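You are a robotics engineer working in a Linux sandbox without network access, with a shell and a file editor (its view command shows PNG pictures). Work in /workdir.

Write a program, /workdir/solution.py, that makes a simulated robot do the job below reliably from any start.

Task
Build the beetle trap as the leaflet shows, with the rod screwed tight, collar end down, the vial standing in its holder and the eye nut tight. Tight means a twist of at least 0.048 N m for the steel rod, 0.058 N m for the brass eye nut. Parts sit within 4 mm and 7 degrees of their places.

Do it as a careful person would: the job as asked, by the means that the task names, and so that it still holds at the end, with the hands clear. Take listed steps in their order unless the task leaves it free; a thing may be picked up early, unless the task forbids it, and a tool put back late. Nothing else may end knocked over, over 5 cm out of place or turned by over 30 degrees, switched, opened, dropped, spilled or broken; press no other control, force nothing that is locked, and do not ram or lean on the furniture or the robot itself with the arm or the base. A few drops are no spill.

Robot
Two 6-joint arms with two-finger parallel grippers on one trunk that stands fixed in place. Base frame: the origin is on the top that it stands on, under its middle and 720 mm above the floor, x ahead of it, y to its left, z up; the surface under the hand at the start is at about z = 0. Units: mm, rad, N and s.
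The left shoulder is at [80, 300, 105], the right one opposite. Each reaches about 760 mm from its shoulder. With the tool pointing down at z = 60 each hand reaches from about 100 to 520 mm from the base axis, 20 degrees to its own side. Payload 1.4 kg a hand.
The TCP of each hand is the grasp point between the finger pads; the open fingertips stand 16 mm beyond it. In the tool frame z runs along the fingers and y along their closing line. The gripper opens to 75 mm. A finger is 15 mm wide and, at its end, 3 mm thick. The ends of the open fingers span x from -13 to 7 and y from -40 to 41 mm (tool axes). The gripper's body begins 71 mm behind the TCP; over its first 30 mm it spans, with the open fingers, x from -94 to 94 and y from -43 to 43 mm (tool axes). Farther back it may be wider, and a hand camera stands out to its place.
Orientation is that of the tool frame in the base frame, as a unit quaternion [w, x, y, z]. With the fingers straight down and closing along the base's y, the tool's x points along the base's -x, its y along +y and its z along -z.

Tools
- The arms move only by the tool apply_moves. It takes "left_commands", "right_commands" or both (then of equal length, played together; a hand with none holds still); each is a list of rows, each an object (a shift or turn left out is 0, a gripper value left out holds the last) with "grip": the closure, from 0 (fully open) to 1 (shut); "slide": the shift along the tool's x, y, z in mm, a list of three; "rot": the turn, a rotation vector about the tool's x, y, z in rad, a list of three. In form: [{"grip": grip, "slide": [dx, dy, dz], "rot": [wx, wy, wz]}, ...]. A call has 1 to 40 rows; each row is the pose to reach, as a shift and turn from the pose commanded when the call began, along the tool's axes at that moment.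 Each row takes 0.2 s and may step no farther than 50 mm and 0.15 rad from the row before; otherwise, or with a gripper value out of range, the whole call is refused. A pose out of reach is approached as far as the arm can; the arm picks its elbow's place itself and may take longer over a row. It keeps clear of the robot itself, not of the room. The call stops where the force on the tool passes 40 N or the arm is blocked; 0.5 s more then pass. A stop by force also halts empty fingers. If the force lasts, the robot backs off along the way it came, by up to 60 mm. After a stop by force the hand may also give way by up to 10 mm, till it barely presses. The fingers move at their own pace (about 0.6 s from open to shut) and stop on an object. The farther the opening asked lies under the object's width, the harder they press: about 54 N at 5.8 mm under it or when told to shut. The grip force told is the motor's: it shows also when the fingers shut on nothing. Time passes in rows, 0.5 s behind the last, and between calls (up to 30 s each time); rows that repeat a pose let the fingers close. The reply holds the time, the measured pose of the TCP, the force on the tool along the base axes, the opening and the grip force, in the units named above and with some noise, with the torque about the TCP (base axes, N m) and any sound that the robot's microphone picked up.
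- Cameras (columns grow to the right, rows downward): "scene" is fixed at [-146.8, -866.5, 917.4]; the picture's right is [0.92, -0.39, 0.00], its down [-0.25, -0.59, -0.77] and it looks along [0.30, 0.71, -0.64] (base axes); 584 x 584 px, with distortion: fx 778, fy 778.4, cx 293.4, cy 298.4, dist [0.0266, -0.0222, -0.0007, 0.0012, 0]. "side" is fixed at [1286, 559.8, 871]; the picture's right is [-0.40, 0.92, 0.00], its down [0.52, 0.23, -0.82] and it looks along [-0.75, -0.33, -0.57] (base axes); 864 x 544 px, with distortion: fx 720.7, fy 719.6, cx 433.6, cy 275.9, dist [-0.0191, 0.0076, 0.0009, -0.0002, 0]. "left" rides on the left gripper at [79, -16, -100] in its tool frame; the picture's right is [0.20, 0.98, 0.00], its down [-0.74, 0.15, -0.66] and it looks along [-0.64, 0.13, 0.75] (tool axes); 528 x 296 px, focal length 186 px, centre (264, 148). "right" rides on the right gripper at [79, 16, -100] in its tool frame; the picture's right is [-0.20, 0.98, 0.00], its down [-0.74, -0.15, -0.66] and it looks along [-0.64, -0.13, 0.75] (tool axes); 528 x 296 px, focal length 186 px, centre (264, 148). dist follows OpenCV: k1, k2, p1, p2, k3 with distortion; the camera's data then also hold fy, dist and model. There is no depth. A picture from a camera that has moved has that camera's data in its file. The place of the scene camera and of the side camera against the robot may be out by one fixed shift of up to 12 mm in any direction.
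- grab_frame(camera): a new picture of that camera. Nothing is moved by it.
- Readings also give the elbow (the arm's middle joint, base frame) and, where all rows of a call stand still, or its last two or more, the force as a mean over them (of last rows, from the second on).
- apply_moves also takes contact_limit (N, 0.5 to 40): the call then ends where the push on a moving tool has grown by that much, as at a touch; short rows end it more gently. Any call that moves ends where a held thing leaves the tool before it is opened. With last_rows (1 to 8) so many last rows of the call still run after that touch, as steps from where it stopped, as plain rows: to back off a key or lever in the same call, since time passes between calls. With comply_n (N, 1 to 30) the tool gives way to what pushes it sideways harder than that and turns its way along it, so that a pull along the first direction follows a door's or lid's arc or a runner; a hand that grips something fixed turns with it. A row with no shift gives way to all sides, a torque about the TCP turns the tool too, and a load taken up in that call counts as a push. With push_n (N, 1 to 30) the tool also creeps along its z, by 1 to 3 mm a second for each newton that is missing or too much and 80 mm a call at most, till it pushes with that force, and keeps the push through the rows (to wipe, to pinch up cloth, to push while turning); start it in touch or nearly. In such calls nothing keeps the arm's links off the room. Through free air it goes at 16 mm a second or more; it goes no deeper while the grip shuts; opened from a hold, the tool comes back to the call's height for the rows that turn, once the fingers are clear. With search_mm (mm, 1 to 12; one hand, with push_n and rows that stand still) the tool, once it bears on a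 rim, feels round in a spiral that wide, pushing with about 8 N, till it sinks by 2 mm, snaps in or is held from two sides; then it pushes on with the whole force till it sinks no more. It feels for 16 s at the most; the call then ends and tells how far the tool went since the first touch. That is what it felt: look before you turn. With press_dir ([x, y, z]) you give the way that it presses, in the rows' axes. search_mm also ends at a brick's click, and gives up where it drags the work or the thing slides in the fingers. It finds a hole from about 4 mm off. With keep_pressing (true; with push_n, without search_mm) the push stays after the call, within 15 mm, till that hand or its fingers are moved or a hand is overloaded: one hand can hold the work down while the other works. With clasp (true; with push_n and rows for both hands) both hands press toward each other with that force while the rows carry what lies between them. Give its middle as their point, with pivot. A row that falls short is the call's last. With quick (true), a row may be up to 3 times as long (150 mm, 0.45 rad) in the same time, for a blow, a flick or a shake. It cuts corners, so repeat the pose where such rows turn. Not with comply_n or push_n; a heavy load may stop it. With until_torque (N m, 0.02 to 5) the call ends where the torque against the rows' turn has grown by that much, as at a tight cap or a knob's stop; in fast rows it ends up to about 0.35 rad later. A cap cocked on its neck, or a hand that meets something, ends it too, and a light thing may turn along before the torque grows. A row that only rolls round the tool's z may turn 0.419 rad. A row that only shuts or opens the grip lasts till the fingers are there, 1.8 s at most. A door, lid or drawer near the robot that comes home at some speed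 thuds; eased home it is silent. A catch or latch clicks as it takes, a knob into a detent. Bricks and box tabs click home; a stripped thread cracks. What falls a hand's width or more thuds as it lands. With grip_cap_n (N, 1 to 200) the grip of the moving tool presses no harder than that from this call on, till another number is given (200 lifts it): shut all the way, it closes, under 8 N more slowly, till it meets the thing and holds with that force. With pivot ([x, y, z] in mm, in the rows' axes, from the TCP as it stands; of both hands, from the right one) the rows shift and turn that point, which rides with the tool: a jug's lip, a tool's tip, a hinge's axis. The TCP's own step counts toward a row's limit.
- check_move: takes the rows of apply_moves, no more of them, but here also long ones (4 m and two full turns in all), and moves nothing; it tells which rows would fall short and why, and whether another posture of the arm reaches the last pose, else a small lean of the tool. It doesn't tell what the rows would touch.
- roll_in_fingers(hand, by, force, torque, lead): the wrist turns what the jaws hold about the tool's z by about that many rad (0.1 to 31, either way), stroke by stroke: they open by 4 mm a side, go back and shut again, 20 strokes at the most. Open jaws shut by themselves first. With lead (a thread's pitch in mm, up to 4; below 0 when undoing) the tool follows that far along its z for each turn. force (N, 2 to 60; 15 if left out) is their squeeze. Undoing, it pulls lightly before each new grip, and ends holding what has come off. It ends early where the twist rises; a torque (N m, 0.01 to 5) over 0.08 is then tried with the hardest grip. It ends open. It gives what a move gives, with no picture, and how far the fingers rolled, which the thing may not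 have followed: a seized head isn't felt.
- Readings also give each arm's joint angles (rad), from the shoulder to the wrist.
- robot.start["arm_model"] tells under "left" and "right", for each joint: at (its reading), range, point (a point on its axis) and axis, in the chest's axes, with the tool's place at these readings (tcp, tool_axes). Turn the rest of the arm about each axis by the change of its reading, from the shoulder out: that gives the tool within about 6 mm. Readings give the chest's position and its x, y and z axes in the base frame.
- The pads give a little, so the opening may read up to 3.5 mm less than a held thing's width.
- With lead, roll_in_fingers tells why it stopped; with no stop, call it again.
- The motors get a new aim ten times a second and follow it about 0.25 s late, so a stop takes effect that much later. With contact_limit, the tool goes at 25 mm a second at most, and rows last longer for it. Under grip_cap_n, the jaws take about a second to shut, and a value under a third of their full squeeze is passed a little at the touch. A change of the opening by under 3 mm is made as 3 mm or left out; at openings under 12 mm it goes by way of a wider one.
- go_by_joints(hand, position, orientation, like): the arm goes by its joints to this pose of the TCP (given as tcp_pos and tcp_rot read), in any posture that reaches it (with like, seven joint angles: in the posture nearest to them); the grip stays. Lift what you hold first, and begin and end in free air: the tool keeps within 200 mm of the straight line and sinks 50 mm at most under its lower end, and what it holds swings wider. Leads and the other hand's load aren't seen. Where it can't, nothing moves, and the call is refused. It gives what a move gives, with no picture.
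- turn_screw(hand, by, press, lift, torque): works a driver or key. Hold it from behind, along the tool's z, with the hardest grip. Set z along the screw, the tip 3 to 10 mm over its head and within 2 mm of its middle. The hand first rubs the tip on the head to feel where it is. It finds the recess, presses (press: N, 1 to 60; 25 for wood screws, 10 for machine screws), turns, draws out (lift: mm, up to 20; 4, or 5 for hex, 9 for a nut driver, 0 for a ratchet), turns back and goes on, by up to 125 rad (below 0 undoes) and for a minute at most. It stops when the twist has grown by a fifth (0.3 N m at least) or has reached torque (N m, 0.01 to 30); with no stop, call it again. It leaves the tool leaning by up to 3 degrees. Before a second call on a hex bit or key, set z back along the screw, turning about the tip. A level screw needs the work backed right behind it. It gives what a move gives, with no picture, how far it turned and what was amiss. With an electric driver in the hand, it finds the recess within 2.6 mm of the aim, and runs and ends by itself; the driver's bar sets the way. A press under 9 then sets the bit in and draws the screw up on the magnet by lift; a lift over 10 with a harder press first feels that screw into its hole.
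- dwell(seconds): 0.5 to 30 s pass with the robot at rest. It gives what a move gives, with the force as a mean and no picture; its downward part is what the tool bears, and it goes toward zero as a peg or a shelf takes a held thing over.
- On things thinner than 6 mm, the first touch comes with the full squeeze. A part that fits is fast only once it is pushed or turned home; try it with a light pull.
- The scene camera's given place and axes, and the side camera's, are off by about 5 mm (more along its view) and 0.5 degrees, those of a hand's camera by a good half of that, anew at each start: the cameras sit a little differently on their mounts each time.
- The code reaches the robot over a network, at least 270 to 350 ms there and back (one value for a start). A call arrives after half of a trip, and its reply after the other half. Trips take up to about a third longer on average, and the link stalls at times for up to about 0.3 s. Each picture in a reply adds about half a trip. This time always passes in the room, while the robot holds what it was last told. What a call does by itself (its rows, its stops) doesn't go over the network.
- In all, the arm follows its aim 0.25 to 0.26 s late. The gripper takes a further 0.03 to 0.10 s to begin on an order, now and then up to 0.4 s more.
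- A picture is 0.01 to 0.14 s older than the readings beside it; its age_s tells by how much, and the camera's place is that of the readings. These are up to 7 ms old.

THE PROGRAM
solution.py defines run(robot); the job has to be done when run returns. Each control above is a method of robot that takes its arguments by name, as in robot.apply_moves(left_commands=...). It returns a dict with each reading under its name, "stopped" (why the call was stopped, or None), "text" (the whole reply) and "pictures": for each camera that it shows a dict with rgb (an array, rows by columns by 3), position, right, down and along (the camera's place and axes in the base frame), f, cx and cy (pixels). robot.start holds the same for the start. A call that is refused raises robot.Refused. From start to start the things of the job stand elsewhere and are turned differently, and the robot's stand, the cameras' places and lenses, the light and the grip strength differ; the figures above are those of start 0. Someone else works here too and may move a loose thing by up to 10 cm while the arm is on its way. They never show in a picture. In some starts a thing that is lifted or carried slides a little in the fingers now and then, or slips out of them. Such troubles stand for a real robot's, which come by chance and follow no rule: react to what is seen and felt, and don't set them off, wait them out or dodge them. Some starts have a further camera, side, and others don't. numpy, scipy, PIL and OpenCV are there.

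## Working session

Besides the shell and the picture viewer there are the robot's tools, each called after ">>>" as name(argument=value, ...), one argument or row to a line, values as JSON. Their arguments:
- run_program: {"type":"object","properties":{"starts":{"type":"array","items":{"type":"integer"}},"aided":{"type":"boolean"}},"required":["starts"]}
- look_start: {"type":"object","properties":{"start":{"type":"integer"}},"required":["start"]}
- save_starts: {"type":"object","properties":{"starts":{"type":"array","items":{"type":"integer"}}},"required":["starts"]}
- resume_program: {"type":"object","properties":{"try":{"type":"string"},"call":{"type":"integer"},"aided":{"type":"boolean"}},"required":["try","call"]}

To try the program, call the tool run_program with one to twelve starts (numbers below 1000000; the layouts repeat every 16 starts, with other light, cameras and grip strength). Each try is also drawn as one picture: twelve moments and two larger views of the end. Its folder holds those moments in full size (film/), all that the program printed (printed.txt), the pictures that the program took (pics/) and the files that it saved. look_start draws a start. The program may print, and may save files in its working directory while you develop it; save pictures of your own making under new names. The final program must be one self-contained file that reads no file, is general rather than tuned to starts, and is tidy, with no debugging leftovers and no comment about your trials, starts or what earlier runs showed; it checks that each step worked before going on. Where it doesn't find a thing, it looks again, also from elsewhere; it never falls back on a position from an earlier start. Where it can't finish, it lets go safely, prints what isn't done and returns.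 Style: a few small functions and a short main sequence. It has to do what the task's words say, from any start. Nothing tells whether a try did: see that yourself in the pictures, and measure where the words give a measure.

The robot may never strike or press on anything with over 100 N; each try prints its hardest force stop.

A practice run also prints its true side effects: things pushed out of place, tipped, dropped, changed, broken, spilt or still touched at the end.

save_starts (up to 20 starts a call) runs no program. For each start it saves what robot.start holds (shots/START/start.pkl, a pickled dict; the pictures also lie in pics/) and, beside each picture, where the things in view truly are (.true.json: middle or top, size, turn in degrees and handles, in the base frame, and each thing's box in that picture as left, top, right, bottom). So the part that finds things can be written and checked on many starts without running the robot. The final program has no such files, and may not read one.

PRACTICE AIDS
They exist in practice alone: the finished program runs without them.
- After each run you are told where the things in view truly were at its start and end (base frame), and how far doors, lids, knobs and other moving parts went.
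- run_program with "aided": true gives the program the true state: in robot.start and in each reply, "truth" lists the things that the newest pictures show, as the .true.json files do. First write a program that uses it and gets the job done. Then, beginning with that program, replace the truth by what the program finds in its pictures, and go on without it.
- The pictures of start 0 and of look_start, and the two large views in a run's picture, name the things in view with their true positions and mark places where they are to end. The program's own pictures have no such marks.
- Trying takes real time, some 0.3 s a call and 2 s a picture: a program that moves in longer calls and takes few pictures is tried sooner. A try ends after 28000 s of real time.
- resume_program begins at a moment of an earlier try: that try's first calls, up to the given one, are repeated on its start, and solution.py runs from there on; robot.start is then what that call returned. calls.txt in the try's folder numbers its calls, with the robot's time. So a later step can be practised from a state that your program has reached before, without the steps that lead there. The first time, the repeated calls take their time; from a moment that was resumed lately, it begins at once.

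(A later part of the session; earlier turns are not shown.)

```bash
cd /workdir && cat src/70_hand.py src/80_build.py src/90_main.py
```

```text
# ---------------------------------------------------------------- taking and putting down

PINCH = np.array([-1.0, 0, 8])
GRIPS = {  # where along its axis a part is pinched, its width there, and the hand's best pitch
    ROD: (135, 7, 75), STRAINER: (14.5, 17, 40), SPACER: (15.5, 19, 40), FUNNEL: (26, 16, 45),
    HOLDER: (31, 16, 45), VIAL: (27, 15, 45), ROOF: (20.5, 23, 45), NUT: (10, 24, 60)}
SPARE, HOVER = 16, 42


def pinching(point, axes):
    return frame(point - axes[:3, :3] @ PINCH, axes)


def fingers(arm):
    return [(FINGER, arm.pose @ frame(sign * Y * (arm.opening / 2 + 2.5))) for sign in (1, -1)]


def stretch(arm, pose, lift):
    """How hard it is on the arm's joints to come down to a pose."""
    postures = [posture(arm.base, shifted(pose, height * Z)) for height in (0, lift)]
    return sum(300 * short(arm.leeway(q), 0.04) + abs(q[4:]).sum() / 4 for q in postures)


def crowding(room, pose):
    """How much the arm lacks room at a pose; 10 is a touch."""
    balls = arm_balls(room.arm, posture(room.arm.base, pose), room.opening)[:-5]
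    return 10 * short((room.gaps(balls) / np.clip(balls[:, 3] - 1, 2, 12)).min(), 1)


def grasps(table, part, pitches, skews):
    """Poses of the hand that pinch a part from above, each with what speaks against it."""
    height, width, best_pitch = GRIPS[part.shape]
    tips = [[x, sign * (width + SPARE) / 2, z] for x, z in ((5, 16.5), (-6, 15)) for sign in (1, -1)]
    for pitch, skew, spin in itertools.product(pitches, skews, range(0, 360, 15)):
        axes = turn(Z * (bearing(part.pose[2]) + spin * DEG)) @ turn(X * skew * DEG)
        pose = part.pose @ pinching(height * Z, axes @ aim(0, pitch * DEG))
        if pose[2, 2] < -0.5 and abs(pose[2, 1]) < 0.35:
            lift = short((at(pose, tips)[:, 2] - table.ground(at(pose, tips))).min(), 2)
            yield shifted(pose, lift * Z), (np.log1p(abs(pitch - best_pitch) / 10) + (lift / 3) ** 2
                                            + 3 * abs(pose[2, 1]) + abs(skew) / 12)


def handiest(arm, hold, ends):
    """The easiest pose of the hand that brings a part to one of some poses, and its cost."""
    poses = [(end @ inv(hold), cost) for end, cost in ends]
    return min(((pose, cost + stretch(arm, pose, 20)) for pose, cost in poses), key=merit)


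def plan(arm, part, ends, limit, *angles):
    """The grasps from which the arm can bring a part to one of some poses, the easiest first."""
    height, width, _ = GRIPS[part.shape]
    room, plans = Room(arm, [part], width + SPARE), []
    room.balls = np.r_[room.balls, part.balls[norm(part.shape.balls[:, :3] - height * Z, axis=1) > 36]]
    for grasp, cost in grasps(arm.table, part, *angles):
        cost += stretch(arm, grasp, HOVER)
        cost += crowding(room, grasp) if cost < limit else 0
        if cost < limit:
            end, more = handiest(arm, inv(grasp) @ part.pose, ends)
            plans.append((grasp, cost + more + (crowding(room, end) if more < limit else 0)))
    return sorted((pair for pair in plans if pair[1] < limit), key=merit)


def choose(table, part, ends, limit, pitches, skews=(0,)):
    """The arm and the grasp for bringing a part to one of some poses, or None."""
    plans = [((arm, grasp), cost) for arm in table.arms
             for grasp, cost in plan(arm, part, ends, limit, pitches, skews)]
    for (arm, grasp), cost in sorted(plans, key=merit)[:25]:
        if arm.allows([posture(arm.base, shifted(grasp, height * Z)) for height in (HOVER, -4)]):
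            note('chosen', part.shape.name, arm.name, round(cost, 1), 'pitch', round(np.arctan2(-(inv(grasp) @ part.pose)[0, 2], -(inv(grasp) @ part.pose)[2, 2]) / DEG), 'q', (posture(arm.base, grasp) / DEG).round())  #D
            return arm, grasp
    return None


def take(arm, grasp, part):
    """Picks a part up, after a last look at it."""
    height, width, _ = GRIPS[part.shape]
    arm.grip(width + SPARE)
    travel(arm, shifted(grasp, HOVER * Z))
    view, others = arm.look(), arm.table.sights(part)
    pose, score = spot(view, part.shape, part.pose, others)
    note('last look', at(pose, height * Z) - at(part.pose, height * Z), np.array([score, coloured(part.shape, pose, [view], others)]), 'off', off(part.shape, pose)); keep('take', v=[view], items=[(part.shape, pose)])  #D
    if score < 0.3 or coloured(part.shape, pose, [view], others) < 0.2:
        raise Trouble(f"the {part.shape.name} has been moved")
    grasp, part.pose = shifted(grasp, at(pose, height * Z) - at(part.pose, height * Z)), pose
    arm.settle(shifted(grasp, 16 * Z), PINCH, 2)
    arm.settle(grasp, PINCH, 1.2)
    arm.grip(0, 40 if part.shape is ROD else 22)
    note('gripped', arm.opening)  #D
    if abs(arm.opening - width) > 4:
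        raise Trouble(f"the fingers missed the {part.shape.name}")
    arm.load, arm.hold = part, inv(arm.pose) @ part.pose
    arm.hold[1, 3] -= at(arm.hold, height * Z)[1]
    arm.move(shifted(grasp, HOVER * Z), 10)
    arm.lead[:] = 0


def withdraw(arm):
    """Draws the open hand back, or else up, from what it has let go of."""
    arm.lead[:] = 0
    for way in (-arm.goal[:3, 2], Z):
        poses = list(itertools.takewhile(lambda pose: arm.solve(pose) is not None,
                                         line(arm.goal, shifted(arm.goal, 70 * way), 12)))
        if poses and arm.follow(poses) and len(poses) > 4:
            return


def release(arm):
    arm.load = None
    arm.grip(arm.opening + SPARE)
    withdraw(arm)


def facing(foot, place, shape, axes=np.eye(3)):
    """Poses of a part at a place, the cheaper the more its socket or foot end faces an arm."""
    lying = axes[2, 2] < 0.7
    axes = turn(-Z * bearing(axes[:, 2])) @ axes if lying else turn(Z * np.pi)
    return [(frame(place, turn(Z * (bearing(place - foot) + spin)) @ axes),
             4 * spin ** 2 * (lying or shape is HOLDER)) for spin in np.arange(-180, 180, 15) * DEG]


def resting_places(table, part):
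    """For free, level places near the arm that suits the trap: the poses for a part to rest in."""
    foot = table.builder.foot
    places = CELLS[50:170:8, ::8].reshape(-1, 3)
    size = norm((part.shape.skin - part.shape.middle), axis=1).max() + 8
    others = np.concatenate([table.fixtures] + [o.balls for o in table.parts if o is not part])
    room = apart(np.c_[places, np.full(len(places), size)], others * [1, 1, 0, 1])
    level = np.ptp(table.ground(places[:, None] + circle(size, 0, 5)[0]), axis=1) == 0
    costs = (abs(norm(places - foot, axis=1) - 340) + norm(places - part.middle, axis=1) / 2
             - 3 * room.clip(0, 60) + np.where(level & (room > 15), 0, np.inf))
    while costs.min() < 400:
        place = places[costs.argmin()]
        costs[norm(places - place, axis=1) < 50] = np.inf
        yield [(table.rested(part.shape, pose @ frame(-part.shape.middle)), cost / 3)
               for pose, cost in facing(foot, place, part.shape, part.pose[:3, :3])]


def put_down(arm, ends):
    pose = handiest(arm, arm.hold, ends)[0]
    travel(arm, shifted(pose, 20 * Z))
    arm.settle(shifted(pose, 4 * Z), PINCH, 2)
    arm.move(shifted(pose, -2 * Z), 2)
    arm.load.pose = pose @ arm.hold
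    release(arm)


def bring_closer(table, part):
    """Sets a part down where it is easier to take."""
    for ends in resting_places(table, part):
        choice = choose(table, part, ends, 12, range(-150, 151, 10), range(-30, 31, 15))
        if choice:
            note('relay to', at(ends[0][0]))  #D
            take(*choice, part)
            put_down(choice[0], ends)
            return
    raise Trouble(f"no hand gets at the {part.shape.name}")


def fetch(table, shape, mouth):
    """Picks up a part so that it can be stood upright at a point of the trap. Returns the arm."""
    ends = facing(table.builder.foot, at(table.trap.pose, mouth), shape)
    for _ in range(3):
        part = locate(table, shape)
        for arm in table.arms:
            park(arm)
        choice = choose(table, part, ends, 6.5, range(70 if shape is ROD else 25, 111, 5))
        if choice:
            take(*choice, part)
            return choice[0], bearing(handiest(choice[0], choice[0].hold, ends)[0][:, 1]) - np.pi / 2
        bring_closer(table, part)
    raise Trouble(f"the {shape.name} can't be brought to the trap")
# ---------------------------------------------------------------- putting together

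BOSS, ROD_FOOT, ROD_END = 20 * Z, 9.3 * Z, 257.3 * Z
SOCKET_DEPTH, THREAD_DEPTH = 11.5, 7
HALF_STROKE, FORCED = 48 * DEG, 8
SCREWS = {  # the height and width at the grip, the hand's pitch, its squeeze, the thread's turns
    ROD: (125, 7, 72, 200, 3), NUT: (256, 24, 60, 22, 6)}


def upright(hold, place, yaw):
    """The hand's pose that stands a held part upright at a place, the fingers heading along yaw."""
    return frame(place, turn(Z * (yaw + np.pi / 2 - bearing(hold[1])))) @ inv(hold)


def reconcile(shape, pose, seen, views, weights):
    """A thing's pose between those that single pictures show. The pictures are shifted to agree."""
    ways = [at(other) - at(pose) for other in seen]
    sights = [unit(at(pose, shape.middle) - at(view.pose)) for view in views]
    across = [np.eye(3) - np.outer(sight, sight) for sight in sights]
    weighted = np.array(across) * np.reshape(weights, (-1, 1, 1))
    shift = np.linalg.solve(sum(weighted) + np.eye(3), sum(map(np.dot, weighted, ways)))
    for view, flatten, way in zip(views, across, ways):
        view.shift(flatten @ (shift - way))
    return shifted(pose, shift)


def gauge(arm, views, mouth, extent):
    """Measures how the held part stands to the trap. Tells by how much that was misjudged."""
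    keep('gauge0', v=views, table=arm.table, arm=arm.name, mouth=mouth, extent=extent)  #D
    if len(views) < 2:
        raise Trouble("the other hand gets no view of the work")
    trap, shape, held = arm.table.trap, arm.load.shape, arm.pose @ arm.hold
    before, others = at(trap.pose) - at(held), [(trap.shape, trap.pose), *fingers(arm)]
    tilt, spins = (DEG, range(0, 60, 15)) if shape is ROD else (4 * DEG, [0])
    trials = []
    for k, spin in itertools.product(range(-3, 4), spins):
        pose = swung(held @ frame(ORIGIN, turn(Z * spin * DEG)), arm.pose[:3, 1] * k * tilt,
                     at(arm.pose, PINCH))
        seen, scores = zip(*[scan(view, shape, pose, others, 8) for view in views])
        trials.append(((pose, seen), sum(scores) - 0.02 * abs(k)))
    pose = reconcile(shape, *best(trials)[0], views, [30 if view.arm is arm else 1 for view in views])
    pose, score = fit(shape, pose, views, [1, 1, 1, tilt, tilt, 0.15], others)
    arm.hold, others = inv(arm.pose) @ pose, [(shape, pose), *fingers(arm)]
    detail, shifts = trap.shape.around(mouth, extent), lattice((X, 12, 0.8), (Y, 12, 0.8), (Z, 4, 1))
    seen = sweep(detail, trap.pose, views, shifts, others, -(shifts ** 2) @ [5e-4, 5e-4, 3e-3])[0]
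    seen, sure = fit(detail, seen, views, [2, 2, 1.5, 1e-4, 1e-4, 1e-4], others, FINE)
    note('  gauge', shape.name, np.array([score, sure]), 'part', gap(held, pose) / [1, 1, 1, DEG, DEG, DEG], 'trap', at(seen) - at(trap.pose), 'off', off(shape, pose), off(CUP, seen)); keep('gauge', v=views, items=[(shape, pose), (detail, seen)], others=others[1:])  #D
    if min(score, sure) < 0.25:
        raise Trouble(f"the {shape.name} is not to be seen over the trap")
    trap.pose = seen
    return norm((at(seen) - at(pose) - before) * [1, 1, 0.3])


def watch(arm, mouth, yaw, first):
    """Two pictures, from two sides, of the gap between a held part and the trap."""
    target = at(arm.table.trap.pose, mouth)
    if arm.load.shape is ROD:
        return glimpses(arm.other, target + 10 * Z, 130, 22, (-0.7, 0.7), (0.7, 0.7))
    if not first:
        return [arm.look(), arm.other.look()]
    side = wrapped(yaw + arm.side * 70 * DEG - bearing(target - arm.other.foot))
    return glimpses(arm.other, target, 130, 30, (side, 0.1)) + [arm.look()]


def insert(arm, yaw, mouth, extent, depth):
    """Lines the held part up over a point of the trap and lowers it in by a depth."""
    def over(height):
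        return upright(arm.hold, at(arm.table.trap.pose, mouth + height * Z), yaw)

    def offset():
        return at(arm.pose @ arm.hold) - at(arm.table.trap.pose, mouth)

    travel(arm, over(55 if arm.load.shape is ROD else 20))
    for attempt in range(5):
        for look, height in enumerate((12, 5, 5, 5)[min(attempt, 1):]):
            arm.settle(over(height), at(arm.hold), 2, 3)
            if gauge(arm, watch(arm, mouth, yaw, attempt + look == 0), mouth, extent) < 2 < 12 - height:
                break
        arm.settle(over(2.5), at(arm.hold), 1, 3)
        shift = ORIGIN
        for k in range(10):  # on the rim, the part slides to and fro till it sinks
            arm.move(shifted(over(-7), shift), 1.5)
            note('  feel', k, shift, offset())  #D
            if offset()[2] < -3.3:
                arm.move(shifted(over(-depth), offset() * FLAT), 2, push=0.5)
                note('  sunk', offset())  #D
            if offset()[2] < -0.6 * depth:
                return
            shift = np.clip(shift + 1.1 * np.sqrt(k) * heading(2.4 * k) - offset(), -6, 6) * FLAT
        arm.follow([over(0), over(6), over(9)])
    raise Trouble(f"the {arm.load.shape.name} doesn't go on")


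def lower(arm, yaw, seat):
    """Takes a threaded part down the rod to its seat, or as far as the hand can go along."""
    trap = arm.table.trap
    park(arm.other)
    room, poses = Room(arm), [upright(arm.hold, at(arm.pose @ arm.hold), yaw)]
    start = at(inv(trap.pose) @ arm.pose @ arm.hold)[2] - seat[2]
    for height in np.arange(0, start, 4)[::-1]:
        pose = upright(arm.hold, at(trap.pose, seat + height * Z), yaw)
        joints = arm.solve(pose, 0.02)
        if joints is None:
            break
        balls = arm_balls(arm, joints, arm.opening)[:-5]
        if room.gaps(balls[balls[:, 3] > 15]).min() < 6:
            break
        poses.append(pose)
    arm.follow(poses[1:] or poses)
    note('lowered', at(inv(trap.pose) @ arm.pose @ arm.hold) - seat, arm.force)  #D


def standing(table, part, seat):
    """Looks at a part that has been put on. Tells how far above its seat it stands."""
    trap, shape = table.trap, part.shape
    local, detail = frame(seat, turn(Z * bearing(part.pose[:, 0]))), trap.shape.around(seat, 75)
    spins = range(-60, 61, 6) if shape is HOLDER else range(0, 180, 10) if shape in SCREWS else [0]
    shifts = lattice((Z, 12, 0.6), (X, 1, 1), (Y, 1, 1)) + 6 * Z
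    for side in (0, 0.7, -0.7):
        for view in close_ups(table, at(trap.pose, seat + 12 * Z), 40,
                              (side, 0.8 if seat[2] < 50 else 0.45)):
            seen, sure = spot(view, detail, trap.pose, [(shape, trap.pose @ local)], 12)
            others = [(trap.shape, seen)]
            pose = best(sweep(shape, seen @ local @ frame(ORIGIN, turn(Z * spin * DEG)), [view],
                              shifts, others) for spin in spins)[0]
            pose, score = fit(shape, pose, [view], [0.5, 0.5, 2, 0.02, 0.02, 0.1], others)
            note('standing', shape.name, at(inv(seen) @ pose) - seat, np.array([sure, score, coloured(shape, pose, [view], others)]), 'off', off(shape, pose)); keep('standing', v=[view], items=[(shape, pose), (detail, seen)])  #D
            if sure > 0.35 and score + coloured(shape, pose, [view], others) / 2 > 0.55:
                place = view.on_level(view.pixels(at(seen, seat)), at(trap.pose, seat)[2])
                trap.pose, part.pose = frame(place - seat), pose
                return at(inv(seen) @ pose)[2] - seat[2]
    raise Trouble(f"the {shape.name} is not to be seen in its place")


def absorb(table, part, seat):
    """From now on the part counts as a piece of the trap."""
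    local = frame(seat, turn(Z * bearing(part.pose[:, 0])))
    table.parts.remove(part)
    table.trap.shape = table.trap.shape.joined(part.shape, local)
    table.seats[part.shape] = local


def finish(arm, seat):
    part = arm.load
    release(arm)
    arm.table.trap.pose = arm.table.rested(CUP, arm.table.trap.pose)
    part.pose = shifted(arm.pose @ arm.hold, at(arm.table.trap.pose, seat) - at(arm.pose @ arm.hold))
    if abs(standing(arm.table, part, seat)) > 4:
        print(f"The {part.shape.name} may not be quite down in its place.")
    absorb(arm.table, part, seat)


def stack(table, shape, level):
    arm, yaw = fetch(table, shape, ROD_END)
    insert(arm, yaw, ROD_END, 42, 14)
    lower(arm, yaw, level * Z)
    finish(arm, level * Z)


def stand_vial(table):
    seat = at(table.seats[HOLDER] @ SOCKET)
    arm, yaw = fetch(table, VIAL, seat + SOCKET_DEPTH * Z)
    insert(arm, yaw, seat + SOCKET_DEPTH * Z, 24, SOCKET_DEPTH)
    finish(arm, seat)


def set_rod(table):
    """Stands the rod in the cup's boss, collar end down, and starts its thread."""
    arm, yaw = fetch(table, ROD, BOSS)
    insert(arm, yaw + 0.3, BOSS, 60, THREAD_DEPTH)
    foot = at(arm.pose @ arm.hold)
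    arm.follow([upright(arm.hold, foot, yaw + angle) for angle in np.arange(0.3, -0.7, -0.1)])
    absorb(table, arm.load, ROD_FOOT)
    release(arm)


def set_nut(table, level):
    arm, yaw = fetch(table, NUT, ROD_END)
    insert(arm, yaw, ROD_END, 42, THREAD_DEPTH)
    arm.follow([upright(arm.hold, at(arm.pose @ arm.hold), yaw)])
    absorb(table, arm.load, level * Z)
    release(arm)


def stroke(arm, yaws, home, screw, push):
    """Turns the open hand back round the trap, grips, turns forward and opens.

    Tells how far the hand was forced aside, as it is when a tight thread takes the trap along.
    """
    def arc(end):
        return [frame(place + height * Z, aim(yaw, pitch * DEG)) @ frame(-4 * Z)
                for place, yaw in zip(np.linspace(at(trap.pose), end, len(yaws)), yaws)]

    trap, (height, width, pitch, force, _) = arm.table.trap, SCREWS[screw]
    poses = arc(at(trap.pose))
    arm.follow(line(arm.goal, poses[-1])[:-1] + poses[::-1])
    arm.settle(poses[0], within=1.5, tries=2)
    arm.grip(0, force)
    if abs(arm.opening - width) > 4:
        raise Trouble(f"the fingers missed the {screw.name}")
    poses, pinch = arc(home), at(inv(arm.pose) @ trap.pose, height * Z) * [1, 0, 1]
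    for stage in np.array_split(poses, 3 if push else 1):
        arm.follow(stage, push)
        aside = norm((at(arm.pose) - at(stage[-1])) * FLAT)
        note('  stroke', arm.opening, push, at(arm.pose) - at(stage[-1]), arm.force, arm.reply[arm.name + '_wrist_torque'][2])  #D
        if aside > FORCED:
            break
    if push:
        arm.follow(stage[-1:])
    trap.pose = shifted(trap.pose, (at(arm.pose, pinch) - at(trap.pose)) * FLAT)
    arm.grip(width + 2 * SPARE)
    return aside


def tighten(table, screw):
    """Screws the rod or the nut home. The last strokes press the trap down so that it resists."""
    arm, home = table.builder, at(table.trap.pose)
    height, width, pitch, _, turns = SCREWS[screw]
    poses = {yaw: frame(home + height * Z, aim(yaw, pitch * DEG))
             for yaw in bearing(home - arm.foot) + np.linspace(HALF_STROKE, -HALF_STROKE, 15)}
    yaws = [yaw for yaw in poses if arm.solve(poses[yaw], 0.06) is not None]
    park(arm.other)
    arm.grip(width + 2 * SPARE)
    travel(arm, poses[yaws[-1]] @ frame(-55 * Z))
    sweep_angle = yaws[0] - yaws[-1]
    for turned in np.arange(0, turns + 1, sweep_angle / (2 * np.pi)):
        last = turned > turns - 0.5
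        aside = stroke(arm, yaws, home, screw, 5 * last)
        spy(table)  #D
        if last and aside > FORCED:
            break
    withdraw(arm)
# ---------------------------------------------------------------- the job

STEPS = [("stand the rod in the cup", set_rod), ("screw the rod tight", tighten, ROD),
         ("put on the strainer", stack, STRAINER, 25.3),
         ("put on the first spacer", stack, SPACER, 40.5),
         ("put on the first funnel", stack, FUNNEL, 56.5),
         ("put on the second spacer", stack, SPACER, 88.5),
         ("put on the second funnel", stack, FUNNEL, 104.5),
         ("put on the third spacer", stack, SPACER, 136.5),
         ("put on the third funnel", stack, FUNNEL, 152.5),
         ("put on the holder", stack, HOLDER, 184.5), ("stand the vial in the holder", stand_vial),
         ("put on the roof", stack, ROOF, 222.5), ("put on the eye nut", set_nut, 244.5),
         ("screw the eye nut tight", tighten, NUT)]


def stand_clear(table):
    """Each hand puts down what it holds and goes up out of the way."""
    for arm in sorted(table.arms, key=lambda arm: bool(arm.load)):
        for ends in resting_places(table, arm.load) if arm.load else ():
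            if not arm.load or succeeds(table, put_down, arm, ends):
                break
        succeeds(table, release, arm)
        succeeds(table, park, arm)


def succeeds(table, action, *arguments):
    try:
        action(*arguments)
    except (Trouble, table.arms[0].robot.Refused) as trouble:
        print(f"Trouble: {trouble}.")
        note('TROUBLE', action.__name__, trouble, _tb.format_exc().split('\n')[-5:-3]); spy(table)  #D
        return False
    return True


def run(robot):
    table, todo, failures = Table(robot), list(STEPS), 0
    table, todo = restore(robot, table, todo)  #D
    if not table.trap:  #D
        survey(table)
    while todo and failures < 5:
        checkpoint(table, todo)  #D
        if succeeds(table, todo[0][1], table, *todo[0][2:]):
            todo, failures = todo[1:], 0
        else:
            failures += 1
            if failures > PATIENCE: raise SystemError  #D
            stand_clear(table)
    stand_clear(table)
    for name, *_ in todo:
        print(f"Not done: {name}.")
```

```bash
cd /workdir && cat dev/hook.py dev/sub.py dev/dv.py && ls runs | tail -20 && W=200 ./lg 029_start1 | tail -70
```

```text
# ---- development wrapper
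import pickle as _pk, time as _tm, traceback as _tb, io as _io
np.set_printoptions(precision=2, suppress=True, linewidth=200)
_out = open('out.txt', 'w') if __name__ not in ('offline', 'dv') else None
_LOG, _KEEP, _TRUTH = [], [], {}
_NAMED = {k: v for k, v in list(globals().items()) if isinstance(v, Shape)}
_CLASSES = {c.__name__: c for c in (Shape, Lathe, Torus, Prism, Part, Table, Arm, View)}
def note(*a): print(f'[{len(_LOG)}]', *a, file=_out, flush=True)
class _P(_pk.Pickler):
    def persistent_id(s, o):
        if isinstance(o, Shape): return next((k for k, v in _NAMED.items() if v is o), None)
        if isinstance(o, type) and o in _CLASSES.values(): return o.__name__
        if isinstance(o, _Proxy): return 'robot'
def _dumps(o): f = _io.BytesIO(); _P(f).dump(o); return f.getvalue()
def _loads(b, robot=None):
    class U(_pk.Unpickler):
        def persistent_load(s, k): return robot if k == 'robot' else {**_NAMED, **_CLASSES}[k]
    return U(_io.BytesIO(b)).load()
def _slim(v):
    w = View.__new__(View); w.__dict__.update({k: x for k, x in v.__dict__.items() if k in ('rgb', 'pose', 'tool', 'joints', 'opening', 'side', 'focal', 'centre')}); return w
def keep(tag, **k):
    if 'v' in k: k['v'] = [_slim(v) for v in k['v']]
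    _KEEP.append((len(_LOG), tag, _dumps(dict(k, truth=dict(_TRUTH)))))
def _learn(d):
    T = d.get('truth') or []
    for n in {t['name'] for t in T}: _TRUTH[n] = [t for t in T if t['name'] == n]
def truth(name): return [t for n, T in _TRUTH.items() if n.endswith(name) for t in T]
def tshow(name): return [(t['centre'], t.get('yaw'), t.get('tilt')) for t in truth(name)]
def off(shape, pose):
    m = at(pose, shape.middle); T = truth(shape.name)
    if not T: return '-'
    t = min(T, key=lambda t: norm(m - t['centre']))
    return ','.join(f'{x:.1f}' for x in m - t['centre']) + f' t{norm(lean(pose[:3, 2])) / DEG:.0f}/{t["tilt"]}'
def spy(table):
    if _TRUTH and SPY:
        table.arms[0].robot.grab_frame(camera='scene'); note('   spy', *[tshow(k) for k in ('cup', 'rod', 'nut')])
def _save(robot): _pk.dump((robot.start, _LOG, _KEEP), open('log.pkl', 'wb'))
def checkpoint(table, todo):
    note('=====', len(STEPS) - len(todo), todo[0][0], 't', table.arms[0].reply['t'], 'cpu', round(_tm.process_time()))
    _KEEP.append((len(_LOG), 'checkpoint', _dumps(dict(table=table, left=len(todo)))))
    if len(STEPS) - len(todo) == STOP: raise SystemError('stop')
def restore(robot, table, todo):
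    for n, tag, b in robot._keeps[::-1]:
        if tag == 'checkpoint' and n <= len(robot._old):
            c = _loads(b, robot); _LOG.extend(robot._old[:n])
            for _, _, d in _LOG: _learn(d)
            return c['table'], todo[-c['left']:]
    return table, todo
class _Proxy:
    def __init__(s, r):
        s._r = r; s.start = r.start; s.Refused = r.Refused; s._old = s._keeps = []
        if REPLAY:
            s.start, s._old, s._keeps = _pk.load(open(f'/workdir/runs/{REPLAY[0]}/log.pkl', 'rb')); s._old = s._old[:REPLAY[1]]
        _learn(s.start)
    def _call(s, n, k):
        if len(_LOG) >= len(s._old): return getattr(s._r, n)(**k)
        m, _, d = s._old[len(_LOG)]
        assert m == n, ('replay differs', len(_LOG), m, n)
        if 'refused' in d: raise s.Refused(d['refused'])
        return d
    def __getattr__(s, n):
        def f(**k):
            try: d = s._call(n, k)
            except s.Refused as e:
                _LOG.append((n, k, {'refused': str(e)})); note('REFUSED', n, e); raise
            _LOG.append((n, k, d)); _learn(d)
            ex = {a: b for a, b in d.items() if b and not a.startswith(('left_', 'right_', 'chest', 'left joints', 'right joints')) and a not in ('text', 't', 'truth', 'pictures', 'taken') and 'mean' not in a}
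            if ex and n != 'check_move': note('  reply', n, d.get('t'), ex)
            return d
        return f
_run = run
def run(robot):
    t0 = _tm.time(); c0 = _tm.process_time()
    robot = _Proxy(robot)
    try: _run(robot)
    except SystemError: pass
    except Exception: note(_tb.format_exc()); raise
    finally:
        note('real', round(_tm.time() - t0), 'cpu', round(_tm.process_time() - c0)); _save(robot)
def sub(fn,a,b):
    import glob
    fn=glob.glob(f'/workdir/src/{fn}*')[0] if fn[:2].isdigit() else fn
    s=open(fn).read();assert s.count(a)==1,(fn,a,s.count(a));open(fn,'w').write(s.replace(a,b))
def redef(fn,new):
    """replaces the top-level function or class of that name"""
    import glob,re
    fn=glob.glob(f'/workdir/src/{fn}*')[0];s=open(fn).read();new=new.strip('\n')+'\n';head=re.match(r'(def|class) \w+',new)[0]
    m=re.search(r'^'+head+r'\b.*?(?=\n\n^\S|\Z)',s,re.S|re.M);assert m,head
    open(fn,'w').write(s[:m.start()]+new+s[m.end():])
"""dev helpers: load sources offline, load logs"""
import glob,pickle,time,sys,os

def source(upto='99'):
    return ''.join(open(f).read()+'\n\n' for f in sorted(glob.glob('/workdir/src/*.py')) if os.path.basename(f)[:2]<=upto)
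import numpy as np, cv2
np.set_printoptions(precision=2,suppress=True,linewidth=200)
for _f in sorted(glob.glob('/workdir/src/*.py')): exec(compile(open(_f).read(),_f,'exec'),globals())
REPLAY=None;STOP=99;SPY=0;PATIENCE=9
exec(compile(open('/workdir/dev/hook.py').read(),'/workdir/dev/hook.py','exec'),globals())
learn=_learn;loads=_loads;TRUTH=_TRUTH
def note(*a): print(*a)
def keep(*a,**k): pass
def load(run): return pickle.load(open(glob.glob(f'/workdir/runs/{run}/log.pkl')[0],'rb'))
def sheet(ims,cols,fn='/workdir/pics/a.png',labels=None,scale=1):
    if scale!=1: ims=[cv2.resize(np.ascontiguousarray(i),None,fx=scale,fy=scale,interpolation=cv2.INTER_AREA if scale<1 else cv2.INTER_CUBIC) for i in ims]
    h=max(i.shape[0] for i in ims);w=max(i.shape[1] for i in ims)
    W=np.zeros(((len(ims)+cols-1)//cols*h,cols*w,3),np.uint8)
    for k,i in enumerate(ims):
        i=np.ascontiguousarray(i).copy()
        if i.ndim==2:i=np.dstack([i]*3)
        if labels: cv2.putText(i,str(labels[k]),(3,14),0,.45,(0,0,0),3);cv2.putText(i,str(labels[k]),(3,14),0,.45,(255,255,0),1)
        W[k//cols*h:k//cols*h+i.shape[0],k%cols*w:k%cols*w+i.shape[1]]=i
    cv2.imwrite(fn,W[...,::-1])
def crop(im,uv,r,size=320):
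    s=size/(2*r);M=np.array([[s,0,size/2-s*uv[0]],[0,s,size/2-s*uv[1]]])
    return cv2.warpAffine(im,M,(size,size),flags=cv2.INTER_CUBIC)
class Fake:
    class Refused(Exception): pass
    def __init__(s,start): s.start=start
def survey_of(run,n=None):
    start,L,K=load(run);arms=[Arm(Fake(start),h) for h in('left','right')];V=[]
    for i,(name,k,d) in enumerate(L):
        if name=='grab_frame' and k['camera'] in('left','right'):
            v=View(d['pictures'][k['camera']],arms[k['camera']=='right']);v.truth=d.get('truth');v.call=i;V.append(v)
            if len(V)==n:break
        elif 'left_tcp_pos' in d:
            for a in arms:a.read(d)
    return arms,V
KINDS={k.name:k for k in (CUP,ROD,STRAINER,SPACER,FUNNEL,HOLDER,VIAL,ROOF,NUT)}
def tkind(t): return next((k for n,k in KINDS.items() if t['name'].endswith(n)),None)
def tpose(t):
    R=turn(Z*DEG*t['yaw'])@turn(X*DEG*t['tilt']*(-1 if tkind(t) is ROD else 1));return frame(np.array(t['centre'])-R@tkind(t).middle,R)
def draw(v,items,size=300,others=(),r=None,m=None,flip=True):
    uv=np.concatenate([v.pixels(sketch(k,p,v,others)[0]) for k,p in items])
    if not len(uv): return np.zeros((size,size,3),'u1')
    if m is None: m=(uv.max(0)+uv.min(0))/2
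    r=r or np.ptp(uv,axis=0).max()/2+6;im=crop(v.rgb,m,r,size)
    im=(255*(im/255.)**.7).astype('u1')
    for q in (uv-m)*size/2/r+size/2: cv2.circle(im,(int(q[0]*8),int(q[1]*8)),7,(0,255,255),-1,cv2.LINE_AA,3)
    return im[::-1,::-1] if flip else im
def calibrated(run,n=28,fresh=False):
    arms,V=survey_of(run,n);fn=f'/tmp/cal_{run}.pkl'
    if fresh or not os.path.exists(fn):
        P=calibrate(arms,V);pickle.dump((P,[(a.offsets,a.mount,a.foot) for a in arms],[(v.tool,v.pose) for v in V],calibrate.state),open(fn,'wb'))
    P,A,W,calibrate.state=pickle.load(open(fn,'rb'))
    for a,x in zip(arms,A):a.offsets,a.mount,a.foot=x
    for a,x in zip(V,W):a.tool,a.pose=x;a.__dict__.pop('clear',None)
    return arms,V,P
def thaw(o):
    if isinstance(o,dict):
        if '__view__' in o: v=View.__new__(View);v.__dict__.update(o['__view__']);return v
        return {k:thaw(v) for k,v in o.items()}
    if isinstance(o,list): return [thaw(v) for v in o]
    return o
def keeps(run,tags=None,first=0,last=99999): return [(n,t,loads(k) if isinstance(k,bytes) else thaw(k)) for n,t,k in load(run)[2] if (tags is None or t in tags.split(',')) and first<=n<=last]
def dims(make,a,groups,blurs=(2,1.5,1,1,.7,.7),pri=1.):
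    """groups: list of [pose, views, doubt, others]; fits the dimensions a of make(a)"""
    from scipy.spatial import cKDTree
    a=np.array(a,float);a0=a.copy()
    for blur in blurs:
        S=make(a);H=np.eye(len(a))/pri**2;g=H@(a0-a);alt=[make(a+e*.1) for e in np.eye(len(a))]
        for G in groups:
            pose,V,doubt,oth=G;G[0]=pose=fit(S,pose,V,doubt,(blur,blur),oth)[0];A=[];B=[];D=[]
            for v in V:
                P,T,_=sketch(S,pose,v,oth)
                if not len(P):continue
                d,w,J=v.edges(P,T,blur);w=np.sqrt(w)[:,None];col=[];eye=at(inv(pose),at(v.pose))
                for s in [S]+alt:
                    Q,U=s.lines(eye,.3);Q=at(pose,Q);U=unit(U@pose[:3,:3].T);i=cKDTree(Q).query(P)[1];e=Q[i]-P;col.append(((e-U[i]*(e*U[i]).sum(1)[:,None])*J).sum(1))
                A.append((np.array(col[1:])-col[0]).T/.1*w);B.append(np.c_[J,np.cross(P-at(pose,S.middle),J)]*w);D.append(d*w[:,0])
            A,B,D=map(np.concatenate,(A,B,D));K=A.T@B@inv(B.T@B+np.diag(np.array(doubt,float)**-2*.1));H=H+A.T@A-K@B.T@A;g=g+A.T@D-K@B.T@D
        a=a+np.linalg.solve(H,g)
    return a
ALL={k.name:k for k in globals().values() if isinstance(k,Shape)}
def shown(run,tags,first=0,last=9999,size=240,cols=6,r=None,both=False,only=None):
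    I=[];lab=[]
    for n,t,k in keeps(run,tags,first,last):
        it=k['items'];oth=it+list(k.get('others',[]))
        if only and n not in only: continue
        for v in k['v']:
            sh,p=it[0];rod=sh is ROD and t=='gauge'
            m=v.pixels(at(p,sh.middle*(not rod)));rr=r or (45 if rod or sh.extent<999 else min(np.ptp(v.pixels(at(p,sh.skin)),axis=0).max()/2+22,200))
            if both:I+=[(255*(crop(v.rgb,m,rr,size)/255.)**.7).astype('u1')[::-1,::-1]];lab+=['']
            I+=[draw(v,it,size,oth,rr,m)];lab+=[f'{n} {t}']
    sheet(I,min(cols,len(I)),labels=lab)
def layout(s):
    import json
    T={}
    for f in sorted(glob.glob(f'/workdir/shots/{s}/pics/*.true.json')):
        j=json.load(open(f));j=j if isinstance(j,list) else next(v for v in j.values() if isinstance(v,list))
        for t in j:T[t['name'],tuple(t['centre'])]=t
    return list(T.values())
010_start1
011_start1
012_start1
013_start1
014_start1
015_start1
016_start1
017_start1
018_start1
019_start1
020_start1
021_start1
022_start1
023_start1
024_start1
025_start1
026_start1
027_start1
028_start1
029_start1
[674] ===== 13 screw the eye nut tight t 1252.8 cpu 1
[682] stroke 22.8 0 [-0.93 0.02 -1.3] [-3.5 -0.2 0.] 0.13
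[684] spy [([365, 28, 25], -83, 0)] [([365, 28, 133], 108, 0)] [([365, 28, 273], -47, 0)]
[688] stroke 22.4 0 [-0.72 0.11 -0.19] [3.7 -1.4 2.8] 0.07
[690] spy [([365, 28, 25], -84, 0)] [([365, 28, 133], 108, 0)] [([365, 28, 273], -136, 0)]
[694] stroke 23.2 0 [-1.13 1.02 0.21] [-2.6 -0.1 -0.6] 0.13
[696] spy [([366, 27, 25], -84, 0)] [([366, 27, 133], 107, 0)] [([366, 27, 273], 129, 0)]
[700] stroke 22.8 0 [-0.93 -1.47 -0.75] [3.2 -0.8 2.5] 0.06
[702] spy [([366, 27, 25], -85, 0)] [([366, 27, 133], 107, 0)] [([366, 27, 272], 45, 0)]
[706] stroke 23.2 0 [-0.52 -0.19 -0.09] [-6.8 0.8 -0.4] 0.13
[708] spy [([366, 27, 25], -85, 0)] [([366, 27, 133], 107, 0)] [([366, 27, 272], -50, 0)]
[713] stroke 22.8 0 [-0.14 0.52 0.47] [3.1 -1.8 -0.5] 0.16
[715] spy [([367, 27, 25], -85, 0)] [([367, 27, 133], 106, 0)] [([367, 27, 272], -133, 0)]
[719] stroke 22.8 0 [0.08 -0.68 0.67] [-8.2 -0.3 -2.1] 0.15
[721] spy [([367, 27, 25], -85, 0)] [([367, 27, 133], 106, 0)] [([367, 27, 271], 132, 0)]
[725] stroke 22.8 0 [-0.14 -0.68 1.04] [-4.3 -0.4 0.2] 0.14
[727] spy [([367, 27, 25], -85, 0)] [([367, 27, 133], 106, 0)] [([367, 27, 271], 47, 0)]
[731] stroke 22.8 0 [0.46 -0.97 0.43] [-9.2 0.5 -0.8] 0.12
[733] spy [([367, 27, 25], -86, 0)] [([367, 27, 133], 106, 0)] [([367, 27, 271], -48, 0)]
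[738] stroke 22.8 0 [-0.33 -1.27 0.24] [-8.6 0.5 -1.1] 0.16
[740] spy [([367, 27, 25], -86, 0)] [([367, 27, 133], 106, 0)] [([367, 27, 271], -133, 0)]
[744] stroke 23.2 0 [-0.44 0.03 -0.13] [0.1 -1.3 1.4] 0.14
[746] spy [([367, 27, 25], -86, 0)] [([367, 27, 133], 106, 0)] [([367, 27, 270], 132, 0)]
[750] stroke 22.8 0 [-0.84 -0.86 0.34] [-5.3 1. 0.1] 0.1
[752] spy [([368, 27, 25], -87, 0)] [([368, 27, 133], 105, 0)] [([368, 27, 270], 45, 0)]
[756] stroke 23.2 0 [-0.25 0.44 -1.24] [-6.8 0.4 -0.4] 0.16
[758] spy [([368, 27, 25], -87, 0)] [([368, 27, 133], 105, 0)] [([368, 27, 270], -50, 0)]
[762] stroke 22.8 0 [0.37 -0.27 -0.53] [-4.8 -0.5 -0.1] 0.15
[764] spy [([368, 26, 25], -87, 0)] [([368, 26, 133], 105, 0)] [([368, 26, 269], -135, 0)]
[768] stroke 23.2 0 [0.79 -0.38 -0.3] [-6.9 0. 0.3] 0.12
[770] spy [([368, 26, 25], -87, 0)] [([368, 26, 133], 104, 0)] [([368, 26, 269], 130, 0)]
[774] stroke 22.8 0 [0.66 0.14 -0.85] [-4.6 0.5 -0.5] 0.11
[776] spy [([368, 26, 25], -88, 0)] [([368, 26, 133], 104, 0)] [([368, 26, 269], 46, 0)]
[780] stroke 23.2 0 [0.97 0.33 -0.03] [-8.3 0. -0.9] 0.16
[782] spy [([369, 26, 25], -88, 0)] [([369, 26, 133], 104, 0)] [([369, 26, 268], -49, 0)]
[786] stroke 22.8 0 [1.15 0.33 -0.46] [2.9 -1.7 3.3] 0.1
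[788] spy [([369, 26, 25], -89, 0)] [([369, 26, 133], 103, 0)] [([369, 26, 268], -133, 0)]
[792] stroke 22.8 0 [1.06 -0.56 -0.57] [-9.5 -0.3 -0.5] 0.17
[794] spy [([369, 26, 25], -89, 0)] [([369, 26, 133], 103, 0)] [([369, 26, 268], 132, 0)]
[798] stroke 22.8 0 [1.26 -0.67 0.03] [3.9 -2.9 2.5] 0.13
[800] spy [([369, 26, 25], -90, 0)] [([369, 26, 133], 102, 0)] [([369, 26, 267], 49, 0)]
[804] stroke 22.8 0 [0.87 -0.57 -0.64] [-7.4 0.1 -0.3] 0.15
[806] spy [([369, 26, 25], -90, 0)] [([369, 26, 133], 102, 0)] [([369, 26, 267], -46, 0)]
[810] stroke 22.8 5 [0.34 -1.69 -1.89] [0.6 -1.2 4.2] 0.18
[811] stroke 22.8 5 [0.72 -0.74 -2.13] [-1.1 -2.3 1.4] 0.18
[812] stroke 22.8 5 [2.05 -1.15 -2.09] [-4. 0.2 0.8] 0.07
[815] spy [([369, 26, 25], -90, 0)] [([369, 26, 133], 102, 0)] [([369, 26, 267], -131, 0)]
[819] stroke 22.8 5 [-0.39 -1.83 -2.16] [-2. -0.7 5.] 0.14
[820] stroke 22.8 5 [0.51 -0.07 -2.69] [-1.7 -0.6 2.9] 0.17
[821] stroke 22.8 5 [0.76 -1.55 -2.28] [-1.1 0.4 4.9] 0.04
[824] spy [([369, 26, 25], -90, 0)] [([369, 26, 133], 102, 0)] [([369, 26, 266], 135, 0)]
[828] stroke 22.8 5 [-0.54 -0.75 -2.77] [1.5 -2.8 6.4] 0.11
[829] stroke 22.8 5 [0.58 0.03 -3.11] [-2.1 0.3 2.7] 0.09
[830] stroke 22.8 5 [2.46 -0.25 -2.86] [-7.4 -0.1 0.6] 0.15
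[833] spy [([369, 26, 25], -90, 0)] [([369, 26, 133], 102, 0)] [([369, 26, 266], 49, 0)]
[837] stroke 22.8 5 [-0.09 -1.56 -1.69] [2.3 -5.1 9.5] 0.18
[838] stroke 22.8 5 [0.26 -1.12 -2.26] [-0.3 -0.3 3.1] 0.12
[839] stroke 22.8 5 [2.16 -0.25 -1.87] [-6.4 -1. 0.3] 0.15
[842] spy [([369, 25, 25], -90, 0)] [([369, 26, 133], 102, 0)] [([369, 26, 266], -46, 0)]
[846] stroke 22.8 5 [0.11 -2.25 -2.08] [1.7 -2.8 6.5] 0.1
[847] stroke 22.8 5 [0.36 -1.38 -2.61] [-5.6 -0.5 0.9] 0.15
[848] stroke 23.2 5 [0.06 -0.15 -2.44] [-3.2 -1.5 0.5] 0.21
[851] spy [([367, 27, 25], -93, 0)] [([367, 27, 133], 98, 0)] [([367, 27, 266], -127, 0)]
[855] stroke 23.2 5 [-0.81 -0.19 -2.25] [1.4 -6.3 6.9] 0.38
[856] stroke 23.2 5 [0.69 0.87 -3.3] [-5.7 0.6 -1.5] 0.38
[857] stroke 23.2 5 [0.35 0.47 -3.15] [-8.1 0.5 -1.] 0.43
[860] spy [([366, 28, 25], 172, 0)] [([366, 28, 133], 3, 0)] [([366, 28, 266], 137, 0)]
[867] real 1020 cpu 3
```

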